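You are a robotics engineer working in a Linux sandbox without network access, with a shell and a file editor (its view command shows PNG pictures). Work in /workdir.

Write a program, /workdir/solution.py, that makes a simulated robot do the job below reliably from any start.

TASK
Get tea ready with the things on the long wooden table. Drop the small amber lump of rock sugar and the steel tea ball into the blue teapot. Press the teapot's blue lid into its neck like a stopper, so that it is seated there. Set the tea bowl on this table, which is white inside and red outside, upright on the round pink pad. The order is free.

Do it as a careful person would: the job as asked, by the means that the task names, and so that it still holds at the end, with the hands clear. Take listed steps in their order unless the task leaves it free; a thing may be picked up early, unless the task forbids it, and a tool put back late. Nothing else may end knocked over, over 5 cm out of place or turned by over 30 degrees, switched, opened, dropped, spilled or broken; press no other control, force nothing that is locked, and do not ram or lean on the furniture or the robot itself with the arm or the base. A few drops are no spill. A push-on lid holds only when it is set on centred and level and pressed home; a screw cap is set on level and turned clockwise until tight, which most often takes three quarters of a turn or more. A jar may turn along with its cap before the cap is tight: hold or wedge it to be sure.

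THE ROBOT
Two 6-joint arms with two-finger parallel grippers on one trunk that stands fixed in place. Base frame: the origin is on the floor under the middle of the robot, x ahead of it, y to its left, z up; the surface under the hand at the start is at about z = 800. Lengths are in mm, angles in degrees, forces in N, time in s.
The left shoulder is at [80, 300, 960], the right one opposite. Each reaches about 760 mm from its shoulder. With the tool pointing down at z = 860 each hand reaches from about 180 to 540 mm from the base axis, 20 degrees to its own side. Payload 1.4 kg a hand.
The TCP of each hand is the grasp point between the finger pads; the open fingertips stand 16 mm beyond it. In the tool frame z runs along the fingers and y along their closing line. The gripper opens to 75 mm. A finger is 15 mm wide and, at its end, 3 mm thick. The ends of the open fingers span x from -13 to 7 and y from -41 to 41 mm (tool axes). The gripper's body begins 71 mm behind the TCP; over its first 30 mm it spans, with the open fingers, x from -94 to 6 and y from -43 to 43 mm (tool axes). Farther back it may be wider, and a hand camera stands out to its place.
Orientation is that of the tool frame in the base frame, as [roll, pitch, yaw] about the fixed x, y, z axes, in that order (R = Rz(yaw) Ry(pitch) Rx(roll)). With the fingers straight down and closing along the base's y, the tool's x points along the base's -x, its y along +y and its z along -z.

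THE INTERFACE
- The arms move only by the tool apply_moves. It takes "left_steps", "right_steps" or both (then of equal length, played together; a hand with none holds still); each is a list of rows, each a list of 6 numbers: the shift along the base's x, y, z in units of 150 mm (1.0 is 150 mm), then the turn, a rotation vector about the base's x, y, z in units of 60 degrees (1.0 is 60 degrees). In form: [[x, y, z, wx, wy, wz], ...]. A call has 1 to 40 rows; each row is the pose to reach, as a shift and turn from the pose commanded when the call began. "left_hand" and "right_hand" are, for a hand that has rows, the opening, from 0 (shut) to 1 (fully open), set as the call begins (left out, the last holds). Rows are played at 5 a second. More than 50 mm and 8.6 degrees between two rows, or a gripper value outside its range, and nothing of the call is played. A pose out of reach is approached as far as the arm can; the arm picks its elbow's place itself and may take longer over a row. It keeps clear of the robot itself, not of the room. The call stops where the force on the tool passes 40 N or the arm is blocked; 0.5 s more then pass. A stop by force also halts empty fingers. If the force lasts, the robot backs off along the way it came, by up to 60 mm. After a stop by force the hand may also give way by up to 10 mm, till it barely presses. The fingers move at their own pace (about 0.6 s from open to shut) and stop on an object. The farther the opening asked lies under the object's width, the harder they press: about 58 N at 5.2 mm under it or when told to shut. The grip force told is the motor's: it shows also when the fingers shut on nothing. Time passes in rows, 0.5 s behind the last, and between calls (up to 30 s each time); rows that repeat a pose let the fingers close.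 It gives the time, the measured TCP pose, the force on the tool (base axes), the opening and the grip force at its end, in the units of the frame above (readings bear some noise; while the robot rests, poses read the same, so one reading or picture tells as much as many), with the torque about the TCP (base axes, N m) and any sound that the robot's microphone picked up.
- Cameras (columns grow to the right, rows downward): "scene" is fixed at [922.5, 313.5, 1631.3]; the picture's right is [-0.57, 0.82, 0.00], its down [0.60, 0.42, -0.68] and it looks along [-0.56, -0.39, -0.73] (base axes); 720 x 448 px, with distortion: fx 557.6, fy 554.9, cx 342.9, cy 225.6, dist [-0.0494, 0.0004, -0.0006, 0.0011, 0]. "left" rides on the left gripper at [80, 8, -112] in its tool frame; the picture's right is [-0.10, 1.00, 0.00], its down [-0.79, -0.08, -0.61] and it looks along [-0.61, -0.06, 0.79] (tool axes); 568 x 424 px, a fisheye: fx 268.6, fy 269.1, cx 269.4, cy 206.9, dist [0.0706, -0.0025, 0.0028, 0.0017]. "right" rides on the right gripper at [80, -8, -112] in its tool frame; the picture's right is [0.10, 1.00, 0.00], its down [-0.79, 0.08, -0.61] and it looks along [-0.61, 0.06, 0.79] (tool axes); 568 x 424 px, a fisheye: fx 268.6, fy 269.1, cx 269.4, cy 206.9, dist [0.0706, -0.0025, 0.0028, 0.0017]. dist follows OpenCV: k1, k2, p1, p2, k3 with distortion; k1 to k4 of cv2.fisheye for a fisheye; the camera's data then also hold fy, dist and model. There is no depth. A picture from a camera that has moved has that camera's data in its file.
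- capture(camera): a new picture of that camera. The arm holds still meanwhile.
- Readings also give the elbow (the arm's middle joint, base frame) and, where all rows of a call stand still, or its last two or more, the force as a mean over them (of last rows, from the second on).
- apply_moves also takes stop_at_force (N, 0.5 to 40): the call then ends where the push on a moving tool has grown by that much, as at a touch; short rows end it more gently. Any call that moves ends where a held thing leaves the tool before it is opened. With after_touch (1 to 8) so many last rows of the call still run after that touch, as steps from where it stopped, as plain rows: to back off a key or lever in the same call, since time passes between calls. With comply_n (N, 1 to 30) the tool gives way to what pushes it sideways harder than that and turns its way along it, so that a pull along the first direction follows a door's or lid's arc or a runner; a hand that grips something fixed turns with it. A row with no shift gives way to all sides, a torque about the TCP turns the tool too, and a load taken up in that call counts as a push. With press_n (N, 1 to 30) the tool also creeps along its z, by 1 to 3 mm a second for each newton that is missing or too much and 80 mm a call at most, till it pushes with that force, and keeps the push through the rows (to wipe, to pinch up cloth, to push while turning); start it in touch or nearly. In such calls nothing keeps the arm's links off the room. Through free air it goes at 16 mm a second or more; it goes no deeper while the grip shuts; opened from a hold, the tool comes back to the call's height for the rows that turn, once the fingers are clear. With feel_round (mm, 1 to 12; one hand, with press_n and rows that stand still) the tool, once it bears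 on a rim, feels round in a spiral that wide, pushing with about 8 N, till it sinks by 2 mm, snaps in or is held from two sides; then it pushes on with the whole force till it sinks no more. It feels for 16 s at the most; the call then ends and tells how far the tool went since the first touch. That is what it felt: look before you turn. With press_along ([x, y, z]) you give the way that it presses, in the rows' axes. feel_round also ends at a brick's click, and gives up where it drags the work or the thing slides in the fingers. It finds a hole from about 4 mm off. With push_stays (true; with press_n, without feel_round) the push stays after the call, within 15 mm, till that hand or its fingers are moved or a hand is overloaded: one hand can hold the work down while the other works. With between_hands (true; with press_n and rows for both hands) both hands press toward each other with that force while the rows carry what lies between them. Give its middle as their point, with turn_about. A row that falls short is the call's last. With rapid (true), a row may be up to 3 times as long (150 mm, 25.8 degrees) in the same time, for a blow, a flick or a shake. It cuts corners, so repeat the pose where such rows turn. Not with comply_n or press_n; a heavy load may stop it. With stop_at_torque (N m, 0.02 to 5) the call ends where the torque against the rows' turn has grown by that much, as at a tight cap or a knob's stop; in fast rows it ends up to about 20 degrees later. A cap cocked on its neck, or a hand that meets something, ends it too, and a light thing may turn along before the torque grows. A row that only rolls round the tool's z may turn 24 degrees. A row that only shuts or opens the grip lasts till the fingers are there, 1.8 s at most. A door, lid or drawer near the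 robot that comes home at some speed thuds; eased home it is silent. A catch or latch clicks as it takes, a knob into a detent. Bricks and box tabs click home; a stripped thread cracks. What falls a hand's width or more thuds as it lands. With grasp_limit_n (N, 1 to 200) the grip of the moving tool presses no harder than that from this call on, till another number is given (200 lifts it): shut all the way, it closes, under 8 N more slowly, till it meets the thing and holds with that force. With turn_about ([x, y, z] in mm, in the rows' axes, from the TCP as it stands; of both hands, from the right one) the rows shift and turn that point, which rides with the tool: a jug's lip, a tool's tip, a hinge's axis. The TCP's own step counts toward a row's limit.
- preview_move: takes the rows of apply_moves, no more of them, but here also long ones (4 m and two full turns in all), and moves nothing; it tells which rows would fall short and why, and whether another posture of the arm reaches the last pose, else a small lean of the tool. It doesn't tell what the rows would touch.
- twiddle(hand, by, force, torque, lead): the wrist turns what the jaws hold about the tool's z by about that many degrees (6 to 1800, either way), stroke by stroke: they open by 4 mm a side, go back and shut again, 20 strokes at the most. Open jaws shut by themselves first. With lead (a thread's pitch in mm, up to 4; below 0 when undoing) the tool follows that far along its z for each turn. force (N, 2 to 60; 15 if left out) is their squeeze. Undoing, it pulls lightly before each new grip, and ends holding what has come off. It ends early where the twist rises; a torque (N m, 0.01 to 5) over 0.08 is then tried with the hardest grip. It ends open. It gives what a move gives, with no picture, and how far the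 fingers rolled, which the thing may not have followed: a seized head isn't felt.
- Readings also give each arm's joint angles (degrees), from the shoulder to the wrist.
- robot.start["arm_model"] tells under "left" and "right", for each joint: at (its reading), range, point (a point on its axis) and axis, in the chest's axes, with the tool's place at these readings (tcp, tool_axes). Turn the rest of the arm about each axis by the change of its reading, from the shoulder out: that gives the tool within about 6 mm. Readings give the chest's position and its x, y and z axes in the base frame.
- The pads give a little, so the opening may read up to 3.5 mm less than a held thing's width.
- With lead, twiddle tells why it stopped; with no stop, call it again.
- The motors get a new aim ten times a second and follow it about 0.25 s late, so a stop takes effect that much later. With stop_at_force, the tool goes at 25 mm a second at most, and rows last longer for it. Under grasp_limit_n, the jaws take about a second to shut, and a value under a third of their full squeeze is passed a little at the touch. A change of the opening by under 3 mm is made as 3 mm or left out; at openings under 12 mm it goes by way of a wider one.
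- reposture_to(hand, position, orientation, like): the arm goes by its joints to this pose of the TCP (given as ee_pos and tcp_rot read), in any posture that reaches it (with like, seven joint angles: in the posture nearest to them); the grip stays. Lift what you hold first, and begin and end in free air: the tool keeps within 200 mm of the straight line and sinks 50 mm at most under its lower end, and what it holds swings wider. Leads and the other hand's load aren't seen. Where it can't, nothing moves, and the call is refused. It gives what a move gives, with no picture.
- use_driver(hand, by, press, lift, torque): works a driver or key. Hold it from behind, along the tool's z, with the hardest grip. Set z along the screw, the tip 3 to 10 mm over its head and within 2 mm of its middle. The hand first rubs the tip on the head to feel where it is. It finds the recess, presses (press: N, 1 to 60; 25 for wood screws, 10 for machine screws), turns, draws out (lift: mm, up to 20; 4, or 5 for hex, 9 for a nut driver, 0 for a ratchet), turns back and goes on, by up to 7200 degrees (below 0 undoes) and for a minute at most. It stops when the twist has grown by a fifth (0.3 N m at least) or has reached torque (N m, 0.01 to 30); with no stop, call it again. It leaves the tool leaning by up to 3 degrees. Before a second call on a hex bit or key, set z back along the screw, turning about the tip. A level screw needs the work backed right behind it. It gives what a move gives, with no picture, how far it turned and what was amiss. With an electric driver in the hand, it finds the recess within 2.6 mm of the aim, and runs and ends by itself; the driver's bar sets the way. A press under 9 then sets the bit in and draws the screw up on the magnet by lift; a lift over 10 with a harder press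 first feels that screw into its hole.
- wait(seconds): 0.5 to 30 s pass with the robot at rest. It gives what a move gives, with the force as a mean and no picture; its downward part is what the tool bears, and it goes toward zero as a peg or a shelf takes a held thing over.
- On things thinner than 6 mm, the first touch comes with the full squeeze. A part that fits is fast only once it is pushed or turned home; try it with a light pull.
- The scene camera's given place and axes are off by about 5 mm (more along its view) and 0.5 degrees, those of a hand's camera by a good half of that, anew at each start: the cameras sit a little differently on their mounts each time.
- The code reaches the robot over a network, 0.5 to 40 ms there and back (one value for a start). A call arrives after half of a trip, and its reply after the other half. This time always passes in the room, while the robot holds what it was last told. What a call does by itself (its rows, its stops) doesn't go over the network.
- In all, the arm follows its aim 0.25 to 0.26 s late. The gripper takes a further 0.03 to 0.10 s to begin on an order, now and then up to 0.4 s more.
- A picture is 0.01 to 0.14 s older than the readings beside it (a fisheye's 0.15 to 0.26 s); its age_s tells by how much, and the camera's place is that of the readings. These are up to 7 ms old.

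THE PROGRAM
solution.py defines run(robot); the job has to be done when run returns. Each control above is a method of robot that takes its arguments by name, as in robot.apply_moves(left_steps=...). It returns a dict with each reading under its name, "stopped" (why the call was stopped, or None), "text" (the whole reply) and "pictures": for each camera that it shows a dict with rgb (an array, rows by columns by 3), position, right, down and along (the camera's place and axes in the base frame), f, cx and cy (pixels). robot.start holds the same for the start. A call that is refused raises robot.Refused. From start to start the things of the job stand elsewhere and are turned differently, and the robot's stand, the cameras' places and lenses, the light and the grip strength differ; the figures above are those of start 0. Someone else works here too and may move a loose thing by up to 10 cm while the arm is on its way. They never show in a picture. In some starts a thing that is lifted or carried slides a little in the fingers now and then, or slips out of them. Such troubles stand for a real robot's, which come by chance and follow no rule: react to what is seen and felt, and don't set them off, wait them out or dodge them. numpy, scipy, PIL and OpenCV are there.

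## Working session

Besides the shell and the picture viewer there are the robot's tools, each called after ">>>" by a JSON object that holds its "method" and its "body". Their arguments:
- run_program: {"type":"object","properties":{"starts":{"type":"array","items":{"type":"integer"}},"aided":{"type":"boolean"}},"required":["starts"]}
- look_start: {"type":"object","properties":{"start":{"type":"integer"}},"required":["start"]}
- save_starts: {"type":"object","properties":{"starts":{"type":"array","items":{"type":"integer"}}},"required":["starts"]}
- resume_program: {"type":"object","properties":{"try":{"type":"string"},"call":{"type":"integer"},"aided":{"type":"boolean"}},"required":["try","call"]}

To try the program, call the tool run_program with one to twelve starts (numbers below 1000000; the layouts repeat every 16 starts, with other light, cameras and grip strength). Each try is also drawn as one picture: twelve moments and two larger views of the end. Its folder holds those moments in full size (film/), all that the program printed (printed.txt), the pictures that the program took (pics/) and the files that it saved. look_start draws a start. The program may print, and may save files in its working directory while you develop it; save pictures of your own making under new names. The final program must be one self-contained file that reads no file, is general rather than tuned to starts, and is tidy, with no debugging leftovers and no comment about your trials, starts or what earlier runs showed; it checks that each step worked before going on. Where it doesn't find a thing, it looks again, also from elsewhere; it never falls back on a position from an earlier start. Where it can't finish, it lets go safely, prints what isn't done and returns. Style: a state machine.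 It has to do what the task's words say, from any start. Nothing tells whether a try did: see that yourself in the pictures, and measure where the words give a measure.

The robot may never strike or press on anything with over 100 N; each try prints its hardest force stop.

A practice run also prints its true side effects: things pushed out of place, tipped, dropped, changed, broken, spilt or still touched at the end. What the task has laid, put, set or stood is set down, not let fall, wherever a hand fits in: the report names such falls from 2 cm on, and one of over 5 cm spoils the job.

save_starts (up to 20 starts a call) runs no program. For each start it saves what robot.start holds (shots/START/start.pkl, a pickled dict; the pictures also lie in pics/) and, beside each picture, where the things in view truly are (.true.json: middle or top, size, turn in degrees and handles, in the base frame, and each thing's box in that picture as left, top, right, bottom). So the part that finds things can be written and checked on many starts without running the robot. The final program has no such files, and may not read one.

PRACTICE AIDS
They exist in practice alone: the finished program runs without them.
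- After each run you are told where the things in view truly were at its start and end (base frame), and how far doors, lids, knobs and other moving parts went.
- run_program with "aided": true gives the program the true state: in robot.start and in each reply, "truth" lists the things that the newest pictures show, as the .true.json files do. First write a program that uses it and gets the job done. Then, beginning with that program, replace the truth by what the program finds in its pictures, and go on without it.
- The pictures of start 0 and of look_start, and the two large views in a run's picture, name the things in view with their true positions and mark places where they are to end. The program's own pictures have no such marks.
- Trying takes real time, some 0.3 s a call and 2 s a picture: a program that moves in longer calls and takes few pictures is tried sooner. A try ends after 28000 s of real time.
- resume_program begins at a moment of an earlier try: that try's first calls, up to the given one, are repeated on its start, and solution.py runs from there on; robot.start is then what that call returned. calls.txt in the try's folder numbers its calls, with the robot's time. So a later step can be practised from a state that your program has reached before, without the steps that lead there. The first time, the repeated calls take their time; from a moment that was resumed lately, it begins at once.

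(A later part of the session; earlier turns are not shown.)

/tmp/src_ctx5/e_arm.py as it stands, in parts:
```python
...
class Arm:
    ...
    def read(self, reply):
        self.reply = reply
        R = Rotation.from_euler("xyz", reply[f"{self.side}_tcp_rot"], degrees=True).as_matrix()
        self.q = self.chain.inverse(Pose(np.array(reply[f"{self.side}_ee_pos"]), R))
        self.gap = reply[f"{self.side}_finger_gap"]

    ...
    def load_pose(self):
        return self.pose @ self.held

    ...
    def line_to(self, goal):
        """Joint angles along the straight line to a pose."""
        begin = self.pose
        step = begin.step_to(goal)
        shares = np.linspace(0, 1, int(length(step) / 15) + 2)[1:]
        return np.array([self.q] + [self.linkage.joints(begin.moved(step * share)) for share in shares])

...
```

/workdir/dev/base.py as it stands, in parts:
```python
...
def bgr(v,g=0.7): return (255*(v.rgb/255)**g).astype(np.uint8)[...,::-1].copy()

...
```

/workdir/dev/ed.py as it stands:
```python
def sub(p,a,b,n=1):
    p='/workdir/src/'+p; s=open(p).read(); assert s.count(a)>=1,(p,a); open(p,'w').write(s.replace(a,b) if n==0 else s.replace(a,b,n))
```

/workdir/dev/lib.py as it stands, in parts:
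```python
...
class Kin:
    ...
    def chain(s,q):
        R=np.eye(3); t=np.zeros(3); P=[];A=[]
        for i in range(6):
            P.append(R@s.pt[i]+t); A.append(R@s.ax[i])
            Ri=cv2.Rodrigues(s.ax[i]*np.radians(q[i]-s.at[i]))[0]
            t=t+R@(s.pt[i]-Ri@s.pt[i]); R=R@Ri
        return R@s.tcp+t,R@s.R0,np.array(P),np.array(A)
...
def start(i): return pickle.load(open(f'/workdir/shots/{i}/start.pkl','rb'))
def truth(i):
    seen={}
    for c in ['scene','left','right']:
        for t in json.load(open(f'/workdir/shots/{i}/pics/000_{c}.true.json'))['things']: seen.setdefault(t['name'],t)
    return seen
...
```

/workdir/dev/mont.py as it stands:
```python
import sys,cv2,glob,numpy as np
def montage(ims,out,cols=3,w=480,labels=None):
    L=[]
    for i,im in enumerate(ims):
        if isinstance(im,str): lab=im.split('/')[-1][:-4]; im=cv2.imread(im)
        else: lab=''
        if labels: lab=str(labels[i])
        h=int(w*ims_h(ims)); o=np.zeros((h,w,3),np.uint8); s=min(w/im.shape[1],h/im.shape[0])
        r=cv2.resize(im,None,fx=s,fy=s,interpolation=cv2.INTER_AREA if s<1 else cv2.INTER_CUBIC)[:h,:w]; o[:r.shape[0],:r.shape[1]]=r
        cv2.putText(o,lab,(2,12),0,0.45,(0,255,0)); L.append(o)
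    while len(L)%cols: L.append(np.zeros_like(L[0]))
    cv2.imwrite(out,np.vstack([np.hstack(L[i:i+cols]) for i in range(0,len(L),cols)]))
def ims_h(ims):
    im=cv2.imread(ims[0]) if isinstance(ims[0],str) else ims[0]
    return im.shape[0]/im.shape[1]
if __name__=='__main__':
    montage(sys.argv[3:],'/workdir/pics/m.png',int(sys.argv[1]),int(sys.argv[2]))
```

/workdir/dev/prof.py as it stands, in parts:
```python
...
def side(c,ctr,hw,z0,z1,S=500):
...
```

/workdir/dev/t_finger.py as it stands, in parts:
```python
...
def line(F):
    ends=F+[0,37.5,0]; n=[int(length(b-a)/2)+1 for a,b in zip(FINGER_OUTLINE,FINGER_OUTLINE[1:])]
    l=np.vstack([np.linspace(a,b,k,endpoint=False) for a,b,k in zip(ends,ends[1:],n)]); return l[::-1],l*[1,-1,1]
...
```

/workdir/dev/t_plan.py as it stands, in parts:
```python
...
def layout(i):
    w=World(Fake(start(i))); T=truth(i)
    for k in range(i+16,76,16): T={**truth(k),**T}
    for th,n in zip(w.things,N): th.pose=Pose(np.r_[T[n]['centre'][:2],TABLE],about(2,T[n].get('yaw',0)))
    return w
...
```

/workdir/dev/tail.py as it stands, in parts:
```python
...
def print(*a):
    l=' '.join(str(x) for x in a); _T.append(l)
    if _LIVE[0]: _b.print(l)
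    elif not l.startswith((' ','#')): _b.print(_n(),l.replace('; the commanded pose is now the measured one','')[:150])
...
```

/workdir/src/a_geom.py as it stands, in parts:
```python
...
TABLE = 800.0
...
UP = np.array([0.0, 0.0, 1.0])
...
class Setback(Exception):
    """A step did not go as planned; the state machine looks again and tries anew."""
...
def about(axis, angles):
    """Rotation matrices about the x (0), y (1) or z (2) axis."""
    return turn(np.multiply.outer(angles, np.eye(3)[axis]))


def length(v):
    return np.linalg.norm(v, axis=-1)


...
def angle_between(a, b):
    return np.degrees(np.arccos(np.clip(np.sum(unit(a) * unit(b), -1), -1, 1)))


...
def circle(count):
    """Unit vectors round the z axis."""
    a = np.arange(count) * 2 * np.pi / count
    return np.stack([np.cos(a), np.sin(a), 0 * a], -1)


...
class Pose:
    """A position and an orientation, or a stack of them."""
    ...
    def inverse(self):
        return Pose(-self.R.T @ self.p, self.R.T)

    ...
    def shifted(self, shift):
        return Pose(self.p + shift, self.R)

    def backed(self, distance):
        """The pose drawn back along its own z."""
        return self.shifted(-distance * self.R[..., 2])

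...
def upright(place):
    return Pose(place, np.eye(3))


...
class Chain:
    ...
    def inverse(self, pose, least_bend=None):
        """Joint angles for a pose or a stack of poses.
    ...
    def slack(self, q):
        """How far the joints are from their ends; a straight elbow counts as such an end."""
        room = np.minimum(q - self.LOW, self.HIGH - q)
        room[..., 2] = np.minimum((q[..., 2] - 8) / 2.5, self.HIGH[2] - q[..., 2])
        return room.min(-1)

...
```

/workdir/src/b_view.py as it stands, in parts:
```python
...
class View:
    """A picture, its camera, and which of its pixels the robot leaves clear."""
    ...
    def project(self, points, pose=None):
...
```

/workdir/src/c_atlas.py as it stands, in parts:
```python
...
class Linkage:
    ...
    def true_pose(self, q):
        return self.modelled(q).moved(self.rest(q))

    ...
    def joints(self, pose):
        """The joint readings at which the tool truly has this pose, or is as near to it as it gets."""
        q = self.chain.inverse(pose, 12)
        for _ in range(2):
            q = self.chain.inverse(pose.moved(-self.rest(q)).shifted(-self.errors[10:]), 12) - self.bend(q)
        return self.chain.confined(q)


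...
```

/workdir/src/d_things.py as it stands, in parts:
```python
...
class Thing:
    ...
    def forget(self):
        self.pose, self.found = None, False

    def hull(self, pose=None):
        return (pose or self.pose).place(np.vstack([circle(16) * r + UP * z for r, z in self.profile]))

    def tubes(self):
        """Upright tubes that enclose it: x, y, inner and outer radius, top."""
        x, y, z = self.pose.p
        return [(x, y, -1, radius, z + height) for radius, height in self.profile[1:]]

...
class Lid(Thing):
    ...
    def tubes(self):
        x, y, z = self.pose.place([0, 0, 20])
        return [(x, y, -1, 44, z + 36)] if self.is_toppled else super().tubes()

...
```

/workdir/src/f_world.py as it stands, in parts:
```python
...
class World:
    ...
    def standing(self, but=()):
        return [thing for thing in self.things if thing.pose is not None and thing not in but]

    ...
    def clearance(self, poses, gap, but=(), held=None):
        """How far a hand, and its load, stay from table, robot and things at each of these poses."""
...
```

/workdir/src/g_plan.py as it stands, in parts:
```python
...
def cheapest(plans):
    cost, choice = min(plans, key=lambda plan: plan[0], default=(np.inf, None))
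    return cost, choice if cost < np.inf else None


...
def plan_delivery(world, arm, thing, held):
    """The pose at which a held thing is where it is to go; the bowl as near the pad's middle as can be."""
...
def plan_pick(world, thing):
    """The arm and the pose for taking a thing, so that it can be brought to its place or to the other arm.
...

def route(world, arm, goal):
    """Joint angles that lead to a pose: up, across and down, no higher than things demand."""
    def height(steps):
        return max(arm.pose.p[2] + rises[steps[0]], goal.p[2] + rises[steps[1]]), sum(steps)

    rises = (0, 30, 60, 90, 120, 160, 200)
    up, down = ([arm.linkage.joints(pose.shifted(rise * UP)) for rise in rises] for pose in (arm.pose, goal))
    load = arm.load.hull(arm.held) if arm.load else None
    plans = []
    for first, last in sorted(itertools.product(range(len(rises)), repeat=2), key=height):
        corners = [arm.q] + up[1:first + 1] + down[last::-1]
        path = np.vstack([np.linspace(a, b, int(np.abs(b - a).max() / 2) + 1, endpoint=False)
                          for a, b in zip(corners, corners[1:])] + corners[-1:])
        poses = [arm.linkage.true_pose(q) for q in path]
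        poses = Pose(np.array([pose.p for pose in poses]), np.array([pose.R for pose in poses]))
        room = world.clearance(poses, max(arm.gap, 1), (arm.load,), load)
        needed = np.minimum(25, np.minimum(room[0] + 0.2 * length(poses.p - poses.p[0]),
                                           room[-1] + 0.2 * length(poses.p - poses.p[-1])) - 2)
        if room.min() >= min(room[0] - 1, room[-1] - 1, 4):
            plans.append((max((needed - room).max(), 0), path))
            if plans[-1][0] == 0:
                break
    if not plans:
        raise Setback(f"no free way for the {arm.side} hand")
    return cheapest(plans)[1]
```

```bash
cd /workdir; sed -n '/STATE fetch lid/,$p' runs/038_start2002/trace.txt | cut -c1-190
```

```text
#68 STATE fetch lid
   #70 look 226 [ 0.3 -0.7  3.   0.4 -0.8  0. ]
   #70 locate lid 1 True [ 574.5 -442.6  800.4]  [-1.7  2.4 -0.4] (K 0.67 1.0) (0.80 0.72 1.0)
   #71 settled [-0.1 -0.6  2.8  0.   0.   0. ]
   #72 locate lid 1 True [ 574.  -442.4  800.6]  [-0.5  0.2  0.2] (K 0.60 1.0) (0.74 0.63 1.0)
   #76 locate lid 1 True [ 573.4 -442.1  800.7]  [-0.6  0.3  0.1] (K 0.54 0.9) (0.69 0.60 0.9)
   #78 grip right 0 -> 21.1 54.7 [ 570.7 -441.5  846.8] lean 22
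#79 STATE carry lid
   #80 load None [-2.5 -0.1  1.8  0.6 -3.4 -0.2] at [ 569.6 -441.7  828.8] tilt 1.6 fits 0.82 0.44 0.82 0.24 0.62
#80 STATE seat lid
   #82 locate teapot 1 True [ 468.8 -111.4  800. ]  [ 0.2 -1.6 -1. ] (K 0.61 1.4) (0.54 0.69 0.5 @504,-92)
   #82 load None [-0.1  0.1  0.3  0.  -0.  -0. ] at [ 468.2 -108.5  946.8] tilt 0.3 fits 0.76 0.76 0.35 0.50 0.28
   #84 locate teapot 1 True [ 468.8 -111.5  800.3]  [ 0.  -0.1  0.3] (K 0.57 1.1) (0.51 0.38 0.5 @506,-91)
   #84 load None [ 0.2 -0.2 -0.2 -0.3  0.3 -0.1] at [ 466.  -110.3  928.3] tilt 0.6 fits 0.80 0.82 0.35 0.23 0.31
   #87 locate teapot 1 True [ 468.8 -111.4  800.2]  [ 0.   0.1 -0. ] (K 0.52 1.0) (0.45 0.50 0.4 @512,-90)
   #87 load None [-0.6  0.2  0.8  0.2 -0.6 -0.1] at [ 468.  -111.7  918.8] tilt 0.7 fits 0.80 0.78 0.42 0.27 0.35
   #91 locate teapot 1 True [ 468.8 -111.5  800.2]  [-0.  -0.1 -0.1] (K 0.59 1.1) (0.44 0.44 0.5 @516,-90)
   #91 load None [ 1.1 -0.1 -0.7 -0.   1.6 -0.2] at [ 467.  -112.2  914.7] tilt 0.3 fits 0.66 0.68 0.29 0.30 0.27
Setback: the lid does not sit right
#91 STATE recover lid
#92 STATE carry lid
   #93 load None [-1.3 -0.3 -0.4  0.1 -2.2 -0.3] at [ 468.6 -112.1  912.8] tilt 0.7 fits 0.52 0.54 0.27 0.20 0.28
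#93 STATE seat lid
   #95 locate teapot 1 True [ 469.1 -111.5  799.9]  [ 0.3  0.1 -0.2] (K 0.59 1.3) (0.63 0.66 0.5 @504,-91)
   #95 load None [-0.3  0.1  0.5 -0.1 -0.5 -0.2] at [ 469.2 -113.3  937.6] tilt 0.5 fits 0.74 0.82 0.41 0.28 0.29
   #101 locate teapot 1 True [ 469.  -111.5  800.3]  [-0.   0.   0.4] (K 0.58 1.1) (0.54 0.43 0.5 @506,-91)
   #101 load None [-0.8  0.1  1.   0.2 -1.  -0.1] at [ 469.4 -112.1  927.9] tilt 1.2 fits 0.82 0.76 0.25 0.28 0.23
   #105 locate teapot 1 True [ 468.9 -111.5  800.6]  [-0.1 -0.1  0.3] (K 0.57 1.1) (0.51 0.33 0.5 @505,-90)
   #105 load None [ 0.9 -0.2 -1.4 -0.4  1.5 -0.2] at [ 466.4 -112.6  919.5] tilt 1.9 fits 0.70 0.72 0.38 0.25 0.34
   #110 locate teapot 1 True [ 468.9 -111.7  800.8]  [-0.  -0.2  0.2] (K 0.56 1.1)
   #110 load None [-1.4  0.2  0.6  0.4  3.2 -0.2] at [ 471.  -111.6  905.7] tilt 2.6 fits 0.50 0.58 0.23 0.23 0.23
#110 STATE press lid
  #111 !! stopped in row 8 (right hand): the arm was blocked; the commanded pose is now the measured one []
   #112 exert [  2.7   1.4 -38. ] felt [-2.2 -1.1 30.4] moved [-0.9  0.4  0.2 -0.1  0.2 -0. ]
  #113 !! stopped in row 8 (right hand): the arm was blocked; the commanded pose is now the measured one []
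   #114 exert [  2.7   1.4 -38. ] felt [-2.2 -1.1 30.4] moved [ 0.   0.1 -0.5 -0.   0.  -0.1]
   #115 load None [-1.3 -0.1  1.  -0.1 -1.9  0. ] at [ 471.8 -111.8  904.6] tilt 1.0 fits 0.60 0.31 0.26 0.25 0.21
   #116 grip right 48 -> 48.0 0.1 [ 465.4 -114.4  951.6] lean 18
   #118 covered True
#118 STATE choose lid
#120 STATE fetch tea bowl
   #122 locate tea bowl 1 True [321.2 -93.8 801. ]  [-1.5  0.6  1. ] (K 0.98 0.8) (0.79 0.91 0.8)
   #124 locate tea bowl 1 True [339.  -14.4 800.4]  [17.8 79.4 -0.6] (K 0.07 0.7 @322,-94) (0.77 0.88 1.0)
   #125 locate tea bowl 2 True [339.3 -13.6 800.2]  [18.2 80.2 -0.8] (K 0.04 1.5 @322,-92) (0.70 0.96 2.0)
Setback: the tea bowl has moved
#125 STATE recover tea bowl
#126 STATE choose tea bowl
#128 STATE fetch tea bowl
   #130 locate tea bowl 1 True [337.8 -13.9 800.4]  [-1.5 -0.3  0.2] (K 0.88 1.0) (0.83 0.92 1.0)
   #133 look 29 [-0.1 -0.1 -0.2  0.4  0.2 -0.1]
   #133 locate tea bowl 1 True [338.4 -14.1 801.1]  [ 0.5 -0.2  0.6] (K 0.73 0.9) (0.76 0.80 0.9)
   #135 look 33 [ 0.1  0.  -0.   0.   0.1  0. ]
   #135 locate tea bowl 1 True [337.6 -13.8 801.1]  [-0.8  0.3  0.1] (K 0.81 0.9) (0.59 0.83 0.9) (0.45 0.27 0.2 @219,-138)
   #136 grip right 0 -> 5.9 32.1 [288.8  -1.7 847.6] lean 45
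#137 STATE carry tea bowl
   #138 look 32 [-0.2 -0.  -0.8 -0.1 -0.1  0.1]
   #138 load None [-0.4  2.2  0.7 -0.8  2.3 -0.6] at [337.7 -12.9 831.3] tilt 2.4 fits 0.93 0.33 0.31 0.57 0.30
#138 STATE set_down tea bowl
   #140 locate pad 1 True [ 740.4 -215.7  801. ]  [-1.8 -2.   1.8] (K 0.57 0.4) (0.63 0.62 0.3) (0.47 0.46 0.4 @752,-209)
   #140 load None [ 0.2  0.4 -0.1 -0.1  0.   0.1] at [ 738.8 -212.6  843.4] tilt 1.2 fits 0.90 0.40 0.23 0.59 0.18
   #146 load None [ 0.2  0.3 -0.3 -0.  -0.   0. ] at [ 743.1 -213.2  816. ] tilt 0.6 fits 1.00 0.60 0.22 0.57 0.20
   #147 grip right 32 -> 31.6 0.2 [ 703.5 -182.5  860.8] lean 48
   #149 locate tea bowl 1 True [ 742.6 -214.1  816. ]  [-0.5 -0.8  0. ] (K 0.92 1.0) (0.79 0.87 1.0)
#149 STATE choose tea bowl
END calls 152 cpu 37 MB 341
```

```bash
cd /workdir && grep -n "STATE\|Setback\|grip\|sugar 1" runs/038_start2004/trace.txt | cut -c1-150
```

```text
1:#0 STATE survey None
9:#13 STATE choose None
10:#14 STATE fetch tea ball
14:   #26 grip right 0 -> 39.0 17.3 [425.  -69.3 825.5] lean 8
15:#27 STATE carry tea ball
16:#28 STATE drop tea ball
20:   #34 grip right 49.0 -> 49.0 0.2 [ 516.5 -262.1  924.3] lean 20
21:#36 STATE confirm_drop tea ball
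23:#39 STATE choose tea ball
24:#40 STATE fetch sugar
26:   #42 locate sugar 1 True [658.9  32.5 800.1]  [ 0.3 -2.4  0.1] (K 0.47 1.0)
27:   #44 locate sugar 1 True [660.3  31.6 800. ]  [ 1.4 -0.8 -0.2] (K 0.40 1.0)
28:   #47 locate sugar 1 True [664.2  25.2 798.3]  [ 3.9 -6.5 -1.6] (K 0.80 1.0)
29:   #48 grip left 0 -> 17.6 7.9 [657.1  36.  818.6] lean 48
30:#49 STATE carry sugar
31:#50 STATE park sugar
33:   #55 grip left 47 -> 46.4 0.1 [384.2  -9.8 815.6] lean 48
34:   #57 locate sugar 1 True [391.2 -14.9 800.1]  [ 2.1 -0.7 -0.1] (K 0.40 1.0)
35:#57 STATE choose sugar
36:#59 STATE fetch sugar
37:   #61 locate sugar 1 True [384.9 -10.1 800.4]  [-6.3  4.8  0.2] (K 0.38 1.0 @386,-16) (0.77 0.77 1.0)
38:Setback: the sugar lies at another angle
39:#61 STATE recover sugar
40:#62 STATE choose sugar
41:#64 STATE fetch sugar
42:   #66 locate sugar 1 True [385.1  -9.9 800.2]  [ 0.2  0.1 -0.2] (K 0.73 1.0) (0.82 0.73 1.0)
44:   #68 locate sugar 1 True [384.8 -10.3 800.4]  [-0.3 -0.4  0.2] (K 0.75 1.0) (0.73 0.67 1.0)
45:   #74 locate sugar 1 True [385.2 -10.4 801.1]  [ 0.4 -0.   0.7] (K 0.88 1.0) (0.83 0.88 1.0)
46:   #76 grip right 0 -> 16.6 11.3 [383.4  -9.3 820.7] lean 0
47:#77 STATE carry sugar
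48:#78 STATE drop sugar
51:   #85 grip right 34 -> 33.6 0.1 [ 517.6 -258.5  918.5] lean 20
52:#87 STATE confirm_drop sugar
54:#90 STATE choose sugar
55:#91 STATE fetch lid
58:Setback: the lid has moved
59:#94 STATE recover lid
60:#95 STATE choose lid
62:#97 STATE fetch lid
66:   #104 grip right 0 -> 20.5 59.3 [ 442.4 -411.9  844.6] lean 22
67:#105 STATE carry lid
69:#106 STATE seat lid
78:#114 STATE press lid
84:   #120 grip right 48 -> 48.3 0.0 [ 516.3 -258.7  947.3] lean 21
86:#122 STATE choose lid
87:#124 STATE fetch tea bowl
91:   #138 grip right 0 -> 6.1 54.7 [ 356.6 -217.   846.7] lean 45
92:#139 STATE carry tea bowl
94:#140 STATE set_down tea bowl
98:   #149 grip right 32 -> 32.0 0.1 [ 713.9 -237.7  865.7] lean 48
100:#151 STATE choose tea bowl
```

>>> {"method": "run_program", "body": {"starts": [2006,2007,2008,2009,2010,2011]}}

```text
start 2006: the program ran to its end; ended at 204 s after 132 calls; force stops 0; side effects: piala b tipped; piala b was dropped, not set down; tea bowl was let fall 14 cm into its place; picture: runs/039_start2006/film.png
truly, at the start (base frame, mm): rock sugar lump middle [595.0, 346.0, 808.0], turned -85.0 degrees; teapot middle [435.0, 153.0, 858.0], turned 96.0 degrees; filled tea ball middle [478.0, 320.0, 832.0], turned -176.0 degrees; teapot lid middle [400.0, -214.0, 827.0], turned 36.0 degrees; tea bowl middle [290.0, 125.0, 827.0], turned 90.0 degrees; quilted pot pad middle [690.0, 35.0, 807.0]
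truly, at the end (base frame, mm): teapot middle [436.0, 153.0, 858.0], turned 96.0 degrees; teapot lid middle [438.0, 149.0, 931.0], turned 69.0 degrees; tea bowl middle [350.0, 92.0, 833.0], turned 91.0 degrees; quilted pot pad middle [690.0, 35.0, 807.0]
#110 Setback: the left arm has stopped: stopped in row 15 (left hand): the held thing left the tool
#121 Setback: the tea bowl is not where it was
#124 Setback: no hand can take the tea bowl
#125 Setback: no hand can take the tea bowl
#126 Setback: no hand can take the tea bowl
#127 Setback: no hand can take the tea bowl
#128 Setback: no hand can take the tea bowl
#129 Setback: no hand can take the tea bowl
#130 Setback: no hand can take the tea bowl
#131 Setback: no hand can take the tea bowl
#132 Not done: the tea bowl is not known to be upright on the pad.
#132 END calls 133 cpu 36 MB 379

start 2007: the program ran to its end; ended at 210 s after 123 calls; force stops 0; side effects: none; picture: runs/039_start2007/film.png
truly, at the start (base frame, mm): rock sugar lump middle [382.0, 350.0, 808.0], turned 149.0 degrees; teapot middle [420.0, 193.0, 858.0], turned 90.0 degrees; filled tea ball middle [367.0, 425.0, 832.0], turned -147.0 degrees; teapot lid middle [437.0, -163.0, 827.0], turned 58.0 degrees; tea bowl middle [276.0, 150.0, 827.0], turned 2.0 degrees; quilted pot pad middle [690.0, 35.0, 807.0]
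truly, at the end (base frame, mm): teapot middle [420.0, 192.0, 858.0], turned 90.0 degrees; teapot lid middle [422.0, 189.0, 931.0], turned 93.0 degrees; tea bowl middle [677.0, 41.0, 842.0], turned 53.0 degrees; quilted pot pad middle [690.0, 35.0, 807.0]
#123 END calls 124 cpu 33 MB 346

start 2008: the program ran to its end; ended at 208 s after 124 calls; force stops 0; side effects: none; picture: runs/039_start2008/film.png
truly, at the start (base frame, mm): rock sugar lump middle [559.0, 279.0, 808.0], turned -59.0 degrees; teapot middle [470.0, 75.0, 858.0], turned 90.0 degrees; filled tea ball middle [453.0, 267.0, 832.0], turned 100.0 degrees; teapot lid middle [446.0, -112.0, 827.0], turned 163.0 degrees; tea bowl middle [328.0, 91.0, 827.0], turned 100.0 degrees; quilted pot pad middle [740.0, 85.0, 807.0]
truly, at the end (base frame, mm): teapot middle [470.0, 74.0, 858.0], turned 90.0 degrees; teapot lid middle [472.0, 69.0, 931.0], turned 163.0 degrees; tea bowl middle [723.0, 89.0, 842.0], turned 102.0 degrees; quilted pot pad middle [740.0, 85.0, 807.0]
#124 END calls 125 cpu 33 MB 326

start 2009: the program ran to its end; ended at 198 s after 125 calls; force stops 0; side effects: none; picture: runs/039_start2009/film.png
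truly, at the start (base frame, mm): rock sugar lump middle [476.0, 378.0, 808.0], turned 57.0 degrees; teapot middle [420.0, 69.0, 858.0], turned 90.0 degrees; filled tea ball middle [276.0, 220.0, 832.0], turned -25.0 degrees; teapot lid middle [490.0, -155.0, 827.0], turned 136.0 degrees; tea bowl middle [280.0, 99.0, 827.0], turned 89.0 degrees; quilted pot pad middle [690.0, 135.0, 807.0]
truly, at the end (base frame, mm): teapot middle [420.0, 69.0, 858.0], turned 90.0 degrees; teapot lid middle [422.0, 66.0, 931.0], turned 161.0 degrees; tea bowl middle [675.0, 140.0, 842.0], turned 156.0 degrees; quilted pot pad middle [690.0, 135.0, 807.0]
#125 END calls 126 cpu 32 MB 327

start 2010: the program ran to its end; ended at 230 s after 145 calls; force stops 0; side effects: none; picture: runs/039_start2010/film.png
truly, at the start (base frame, mm): rock sugar lump middle [577.0, 429.0, 808.0], turned -85.0 degrees; teapot middle [436.0, 133.0, 858.0], turned 93.0 degrees; filled tea ball middle [435.0, 441.0, 832.0], turned -58.0 degrees; teapot lid middle [427.0, -192.0, 827.0], turned -131.0 degrees; tea bowl middle [272.0, 82.0, 827.0], turned -1.0 degrees; quilted pot pad middle [690.0, -15.0, 807.0]
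truly, at the end (base frame, mm): teapot middle [436.0, 132.0, 858.0], turned 93.0 degrees; filled tea ball middle [473.0, 142.0, 833.0], turned -132.0 degrees; teapot lid middle [435.0, 129.0, 931.0], turned -100.0 degrees; tea bowl middle [676.0, -24.0, 842.0], turned -62.0 degrees; quilted pot pad middle [690.0, -15.0, 807.0]
#94 Setback: the lid does not sit right
#145 END calls 146 cpu 37 MB 352

start 2011: the program ran to its end; ended at 196 s after 114 calls; force stops 0; side effects: none; picture: runs/039_start2011/film.png
truly, at the start (base frame, mm): rock sugar lump middle [411.0, 401.0, 808.0], turned 82.0 degrees; teapot middle [420.0, 95.0, 858.0], turned 90.0 degrees; filled tea ball middle [407.0, 293.0, 832.0], turned -11.0 degrees; teapot lid middle [455.0, -95.0, 827.0], turned 0.0 degrees; tea bowl middle [267.0, 78.0, 827.0], turned 80.0 degrees; quilted pot pad middle [690.0, -15.0, 807.0]
truly, at the end (base frame, mm): teapot middle [420.0, 95.0, 858.0], turned 90.0 degrees; teapot lid middle [421.0, 91.0, 931.0], turned 0.0 degrees; tea bowl middle [686.0, -24.0, 842.0], turned 21.0 degrees; quilted pot pad middle [690.0, -15.0, 807.0]
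#114 END calls 115 cpu 34 MB 346
```

```bash
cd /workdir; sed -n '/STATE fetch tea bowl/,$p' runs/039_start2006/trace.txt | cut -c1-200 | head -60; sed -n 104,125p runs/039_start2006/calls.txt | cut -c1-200
```

```text
#96 STATE fetch tea bowl
   #98 locate tea bowl 1 True [281.3 128.1 801. ]  [-4.2  3.7  0.6] (K 0.73 0.9) (0.71 0.77 0.9) (0.47 0.29 0.3 @410,95)
   #100 locate tea bowl 1 True [281.1 129.2 801.3]  [-0.2  1.1  0.3] (K 0.85 0.8) (0.77 0.85 0.8)
   #105 locate tea bowl 1 True [281.4 133.  801.5]  [0.3 3.9 0.2] (K 0.90 0.7) (0.75 0.92 0.6)
   #107 grip left 0 -> 5.9 31.8 [312.9 171.2 846.9] lean 45
#108 STATE carry tea bowl
   #109 load None [-2.4  2.2  2.8  0.8  1.  -1.1] at [281.6 129.7 833.2] tilt 2.1 fits 0.93 0.32 0.28 0.42 0.22
#109 STATE set_down tea bowl
  #110 !! stopped in row 15 (left hand): the held thing left the tool; the commanded pose is now the measured one []
Setback: the left arm has stopped: stopped in row 15 (left hand): the held thing left the tool; the commanded pose is now the measured one
#110 STATE recover tea bowl
   #111 grip left 14 -> 14.0 0.0 [ 424.3  155.2 1032.1] lean 41
#112 STATE choose tea bowl
   #114 locate tea bowl 1 True [362.9 108.4 799.8]   (0.59 0.53 0.6) (0.54 0.28 1.0 @810,207) (0.49 0.31 0.7 @840,177) (0.45 0.33 1.0 @788,216)
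#114 STATE fetch tea bowl
   #116 locate tea bowl 1 False    (K 0.00 0.5 @363,108) (0.49 0.16 0.6 @324,129)
   #117 locate tea bowl 2 True [362.5 104.6 799.9]  [-0.5 -3.8  0. ] (K 0.21 1.1 @362,109) (0.53 0.38 0.6)
   #120 locate tea bowl 1 False    (K 0.07 0.5 @359,107) (0.55 0.12 0.7 @300,107)
   #121 locate tea bowl 2 False    (K 0.21 0.9 @361,105) (0.48 0.25 1.0 @347,105)
Setback: the tea bowl is not where it was
#121 STATE recover tea bowl
#122 STATE choose tea bowl
   #124 locate tea bowl 1 True [811.6 207.5 800.1]   (0.60 0.41 0.6 @362,103) (0.54 0.33 1.0) (0.50 0.26 0.7 @838,176) (0.46 0.30 1.0 @789,218)
#124 STATE fetch tea bowl
Setback: no hand can take the tea bowl
#124 STATE recover tea bowl
#124 STATE choose tea bowl
#125 STATE fetch tea bowl
Setback: no hand can take the tea bowl
#125 STATE recover tea bowl
#125 STATE choose tea bowl
#126 STATE fetch tea bowl
Setback: no hand can take the tea bowl
#126 STATE recover tea bowl
#126 STATE choose tea bowl
#127 STATE fetch tea bowl
Setback: no hand can take the tea bowl
#127 STATE recover tea bowl
#127 STATE choose tea bowl
#128 STATE fetch tea bowl
Setback: no hand can take the tea bowl
#128 STATE recover tea bowl
#128 STATE choose tea bowl
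   #129 locate tea bowl 1 True [808.7 207.4 800.1]  [-2.9 -0.1 -0. ] (K 0.30 1.0) (0.55 0.42 1.0)
#129 STATE fetch tea bowl
Setback: no hand can take the tea bowl
#129 STATE recover tea bowl
#129 STATE choose tea bowl
#130 STATE fetch tea bowl
Setback: no hand can take the tea bowl
#130 STATE recover tea bowl
#130 STATE choose tea bowl
#131 STATE fetch tea bowl
Setback: no hand can take the tea bowl
#131 STATE recover tea bowl
#131 STATE choose tea bowl
Not done: the tea bowl is not known to be upright on the pad.
END calls 133 cpu 36 MB 379
104 166.5 s apply_moves
105 166.5 s capture
106 167.7 s apply_moves
107 171.4 s apply_moves
108 172.9 s apply_moves
109 172.9 s capture
110 177.7 s apply_moves
111 179.2 s apply_moves
112 181.4 s apply_moves
113 184.9 s apply_moves
114 184.9 s capture
115 191.4 s apply_moves
116 191.4 s capture
117 191.6 s capture
118 193.5 s apply_moves
119 194.4 s apply_moves
120 194.4 s capture
121 194.7 s capture
122 196.9 s apply_moves
123 202.7 s apply_moves
124 202.7 s capture
125 202.9 s capture
```

View /workdir/runs/039_start2006/film.png

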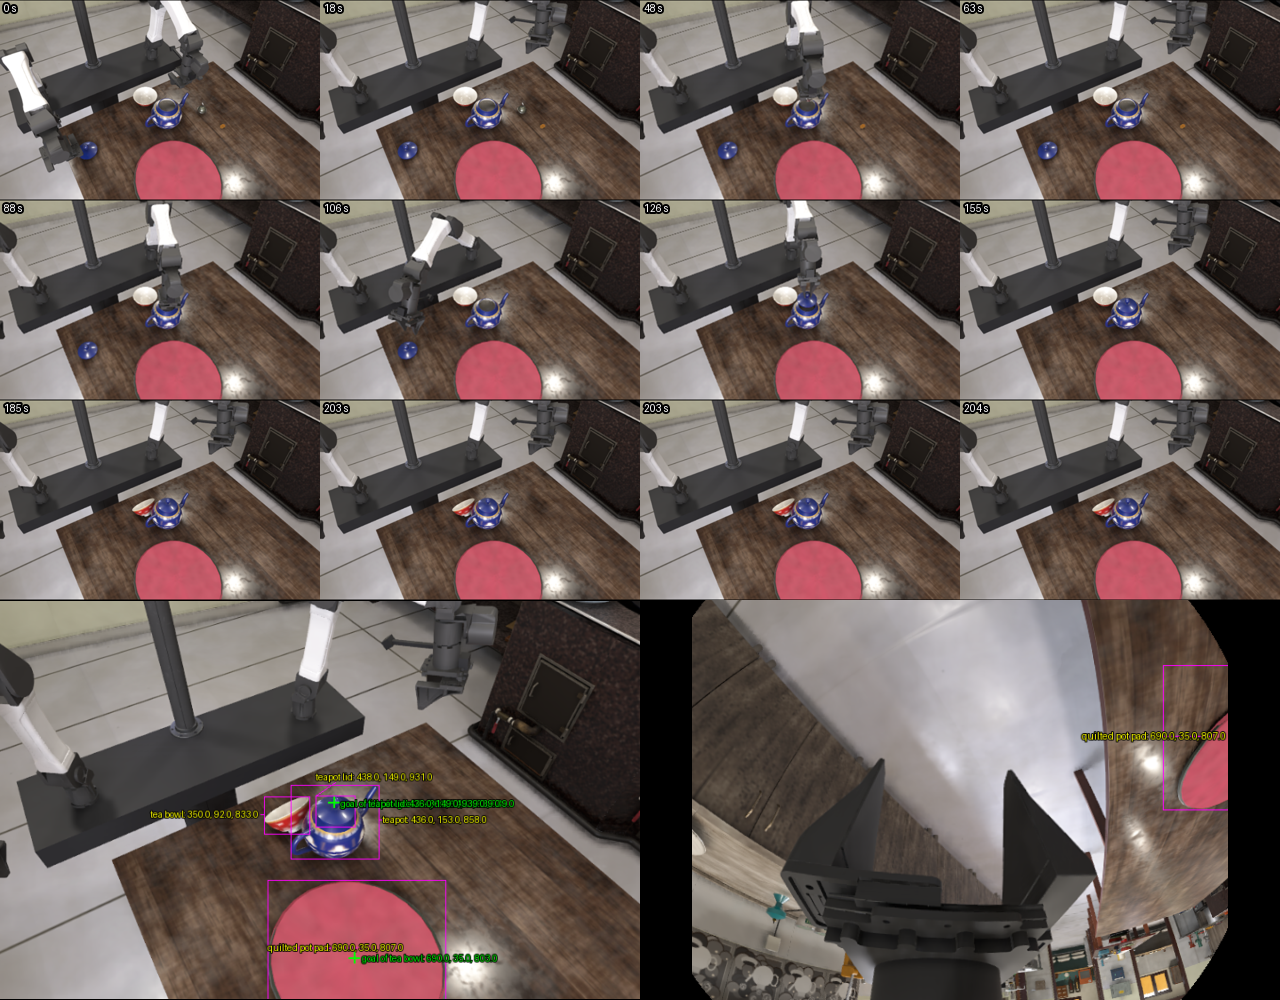

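```bash
cd /workdir
python3 - <<'E'
import sys; sys.path.insert(0,'dev')
from lib import truth
N=['quilted pot pad','teapot','tea bowl','teapot lid','rock sugar lump','filled tea ball']
for i in range(16):
    T={}
    for k in range(i,76,16): T.update(truth(k))
    print(i,[(n,t['centre'],t['size']) for n,t in T.items() if n not in N and t['centre'][0]<1300 and abs(t['centre'][1])<900])
E
python3 - <<'E'
exec(open('/workdir/dev/base.py').read())
ims=[];labs=[]
for i in range(16):
    v=View(start(i)['pictures']['scene']); X,Y=np.meshgrid(np.arange(1000,100,-5.),np.arange(750,-750,-5.),indexing='ij')
    uv=np.float32(v.project(np.stack([X,Y,0*X+800],-1))); im=cv2.remap(bgr(v),uv,None,cv2.INTER_LINEAR)
    for x in (200,300): cv2.line(im,(0,(1000-x)//5),(300,(1000-x)//5),(0,255,0),1)
    for y in (-500,0,500): cv2.line(im,((750-y)//5,0),((750-y)//5,180),(0,255,0),1)
    ims.append(im); labs.append(str(i))
montage(ims,'/workdir/pics/m.png',4,360,labs)
E
```

```text
0 []
1 []
2 []
3 []
4 []
5 []
6 []
7 []
8 []
9 []
10 []
11 []
12 []
13 []
14 []
15 []
```

View /workdir/pics/m.png

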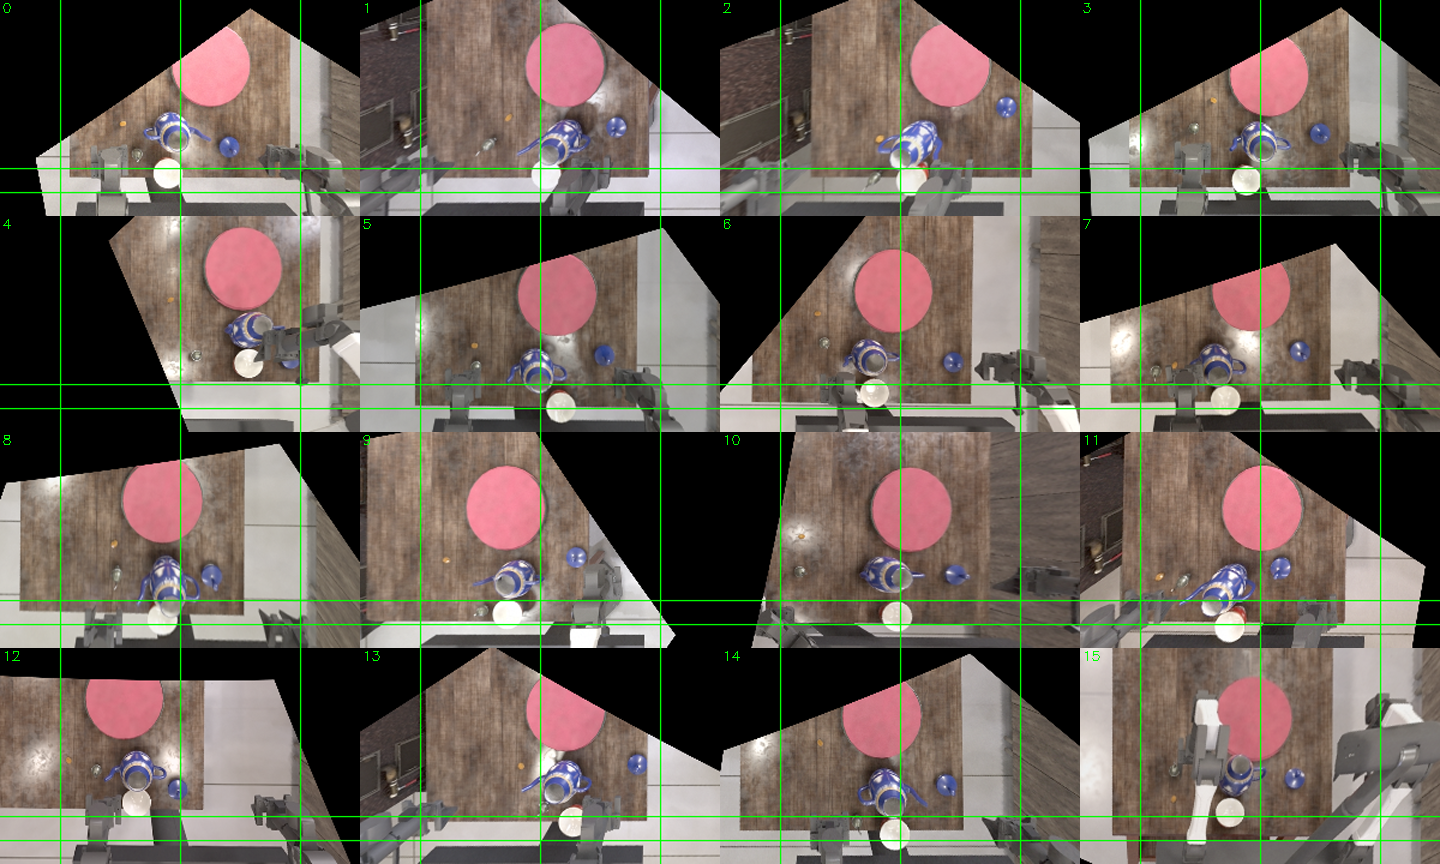

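```bash
cd /workdir; python3 - <<'E'
exec(open('/workdir/dev/ed.py').read())
s=open('/workdir/src/g_plan.py').read()
old=s[s.index('def route(world, arm, goal):'):]
new='''def high_ways(arm, goal):
    """Corners, as joint angles, of ways up, across and down to a pose; the lowest first."""
    def height(steps):
        return max(arm.pose.p[2] + rises[steps[0]], goal.p[2] + rises[steps[1]]), sum(steps)

    rises = (0, 30, 60, 90, 120, 160, 200)
    up, down = ([arm.linkage.joints(pose.shifted(rise * UP)) for rise in rises] for pose in (arm.pose, goal))
    return [[arm.q] + up[1:first + 1] + down[last::-1]
            for first, last in sorted(itertools.product(range(len(rises)), repeat=2), key=height)]


def low_ways(arm, goal):
    """Corners of level ways to a pose, the narrowest first: aside, straight out from the shoulder, and back in.

    They take the load no nearer to the table's front edge than it is at their ends.
    """
    end, ways = arm.linkage.joints(goal), []
    line = arm.line_to(arm.linkage.true_pose(np.r_[arm.q[0], end[1:]]))
    spokes = np.array([(arm.linkage.true_pose(q) @ arm.held).p for q in line]) - arm.chain.root
    front = min(arm.load_pose.p[0], (goal @ arm.held).p[0]) - 3
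    for swing, share in itertools.product(range(-48, 49, 4), (0.6, 0.8, 1)):
        places = arm.chain.root + spokes @ about(2, swing).T
        kept = np.flatnonzero(places[:round(share * len(line)), 0] > front)
        extent = length(np.diff([arm.load_pose.p, *places[kept], (goal @ arm.held).p], axis=0)).sum()
        ways.append((extent, [arm.q, *(line[kept] + swing * np.eye(6)[0]), end]))
    return [corners for _, corners in sorted(ways, key=lambda way: way[0])]


def route(world, arm, goal):
    """Joint angles that lead to a pose.  The bowl goes round things if it can, so that it has not far to fall."""
    ways = [(corners, 18) for corners in low_ways(arm, goal)] if arm.load is world.bowl else []
    load = arm.load.hull(arm.held) if arm.load else None
    plans = []
    for corners, margin in ways + [(corners, 25) for corners in high_ways(arm, goal)]:
        path = np.vstack([np.linspace(a, b, int(np.abs(b - a).max() / 2) + 1, endpoint=False)
                          for a, b in zip(corners, corners[1:])] + corners[-1:])
        poses = [arm.linkage.true_pose(q) for q in path]
        poses = Pose(np.array([pose.p for pose in poses]), np.array([pose.R for pose in poses]))
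        room = world.clearance(poses, max(arm.gap, 1), (arm.load,), load)
        needed = np.minimum(margin, np.minimum(room[0] + 0.2 * length(poses.p - poses.p[0]),
                                               room[-1] + 0.2 * length(poses.p - poses.p[-1])) - 2)
        if room.min() >= min(room[0] - 1, room[-1] - 1, 4):
            plans.append((max((needed - room).max(), 0), path))
            if plans[-1][0] == 0:
                break
    if not plans:
        raise Setback(f"no free way for the {arm.side} hand")
    return cheapest(plans)[1]

'''
sub('g_plan.py',old,new)
E
cat > dev/t_route.py <<'E'
exec(open('/workdir/dev/t_plan.py').read().split("if __name__")[0])
def carry_stats(w,th,im=None):
    ch=plan_pick(w,th)[1]
    if ch is None: return 'nopick'
    arm,pose=ch; held=pose.inverse()@th.pose
    c,goal=plan_delivery(w,arm,th,held)
    if goal is None: return 'park'
    keep=th.pose; arm.q=arm.linkage.joints(pose.shifted(35*UP)); arm.load,arm.held,arm.gap=th,held,th.width; th.pose=None
    t0=time.time(); path=route(w,arm,goal.shifted((42 if th is w.lid else 35)*UP)); dt=time.time()-t0
    T=[arm.linkage.true_pose(q) for q in path]; L=[t@held for t in T]
    P=np.array([l.p for l in L]); ds=length(np.diff(P,axis=0)); z=P[1:,2]-TABLE
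    room=w.clearance(Pose(np.array([t.p for t in T]),np.array([t.R for t in T])),arm.gap,(th,),th.hull(held))
    arm.load=None; th.pose=keep; pad=w.pad.pose.p
    if im is not None:
        px=lambda p:(int((pad[1]+600-p[1])/3),int((pad[0]+200-p[0])/3))
        cv2.rectangle(im,px(pad+[400,585,0]),px(pad+[-470,-335,0]),(90,120,150),-1)
        for t in w.standing():
            for x,y,_,r,_ in t.tubes(): cv2.circle(im,px((x,y)),int(r/3),(255,200,0),1)
        for p,t in zip(P,T): cv2.circle(im,px(p),19,(255,255,255) if p[2]<880 else (0,0,255),1); cv2.line(im,px(t.p),px(t.backed(200).p),(0,0,0),1)
        cv2.circle(im,px(arm.chain.root),5,(0,255,0),-1)
    return '%s z %3.0f..%3.0f len %3.0f tilt %2.0f room %2.0f/%2.0f/%2.0f slack %2.0f edge front %3.0f right %3.0f %.1fs'%(arm.side[0],z.min(),z.max(),ds.sum(),max(angle_between(l.R[:,2],UP) for l in L),room[0],room[3:-3].min(),room[-1],arm.chain.slack(path).min(),P[:,0].min()-pad[0]+470,P[:,1].min()-pad[1]+335,dt)
if __name__=='__main__':
  ims=[]
  for i in range(16):
    w=layout(i); w.ball.pose=w.sugar.pose=None; w.lid.pose=upright(w.pot.seat); ims.append(np.full((310,360,3),40,np.uint8))
    print('%2d'%i,carry_stats(w,w.bowl,ims[-1]),flush=True)
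  montage(ims,'/workdir/pics/m.png',4,360,[str(i) for i in range(16)])
E
python3 dev/t_route.py
```

```text
 0 r z  42..198 len 697 tilt  1 room 35/32/35 slack  2 edge front  57 right 326 3.0s
 1 r z  41..164 len 559 tilt  0 room 19/27/35 slack  3 edge front  67 right 330 2.9s
 2 r z  41..189 len 639 tilt  2 room 23/26/35 slack  2 edge front  48 right 334 3.5s
 3 r z  42..196 len 648 tilt  1 room 35/27/35 slack  2 edge front  70 right 328 2.9s
 4 r z  41..193 len 558 tilt  1 room 10/11/35 slack  2 edge front  70 right 333 4.2s
 5 r z  35.. 52 len 566 tilt  1 room 29/29/35 slack 11 edge front  49 right 176 0.9s
 6 l z  41..183 len 597 tilt  4 room 23/29/35 slack  2 edge front  70 right 339 3.4s
 7 l z  41..170 len 587 tilt  5 room 20/26/35 slack  2 edge front  56 right 339 3.0s
 8 l z  41..192 len 592 tilt  0 room 18/25/35 slack  3 edge front  58 right 286 3.1s
 9 l z  42..199 len 632 tilt  4 room 19/26/35 slack  5 edge front  60 right 289 3.6s
10 r z  42..196 len 665 tilt  2 room 35/26/35 slack  2 edge front  52 right 329 3.1s
11 r z  42..197 len 671 tilt  1 room 26/28/35 slack  2 edge front  47 right 329 2.8s
12 l z  41..185 len 561 tilt  1 room 10/12/35 slack  2 edge front  70 right 260 4.6s
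13 r z  41..198 len 594 tilt  0 room 28/34/35 slack  3 edge front  48 right 286 2.8s
14 l z  41..169 len 572 tilt  0 room 35/31/35 slack  3 edge front  45 right 261 2.2s
15 l z  41..197 len 639 tilt  6 room 18/25/35 slack  2 edge front  58 right 339 3.3s
```

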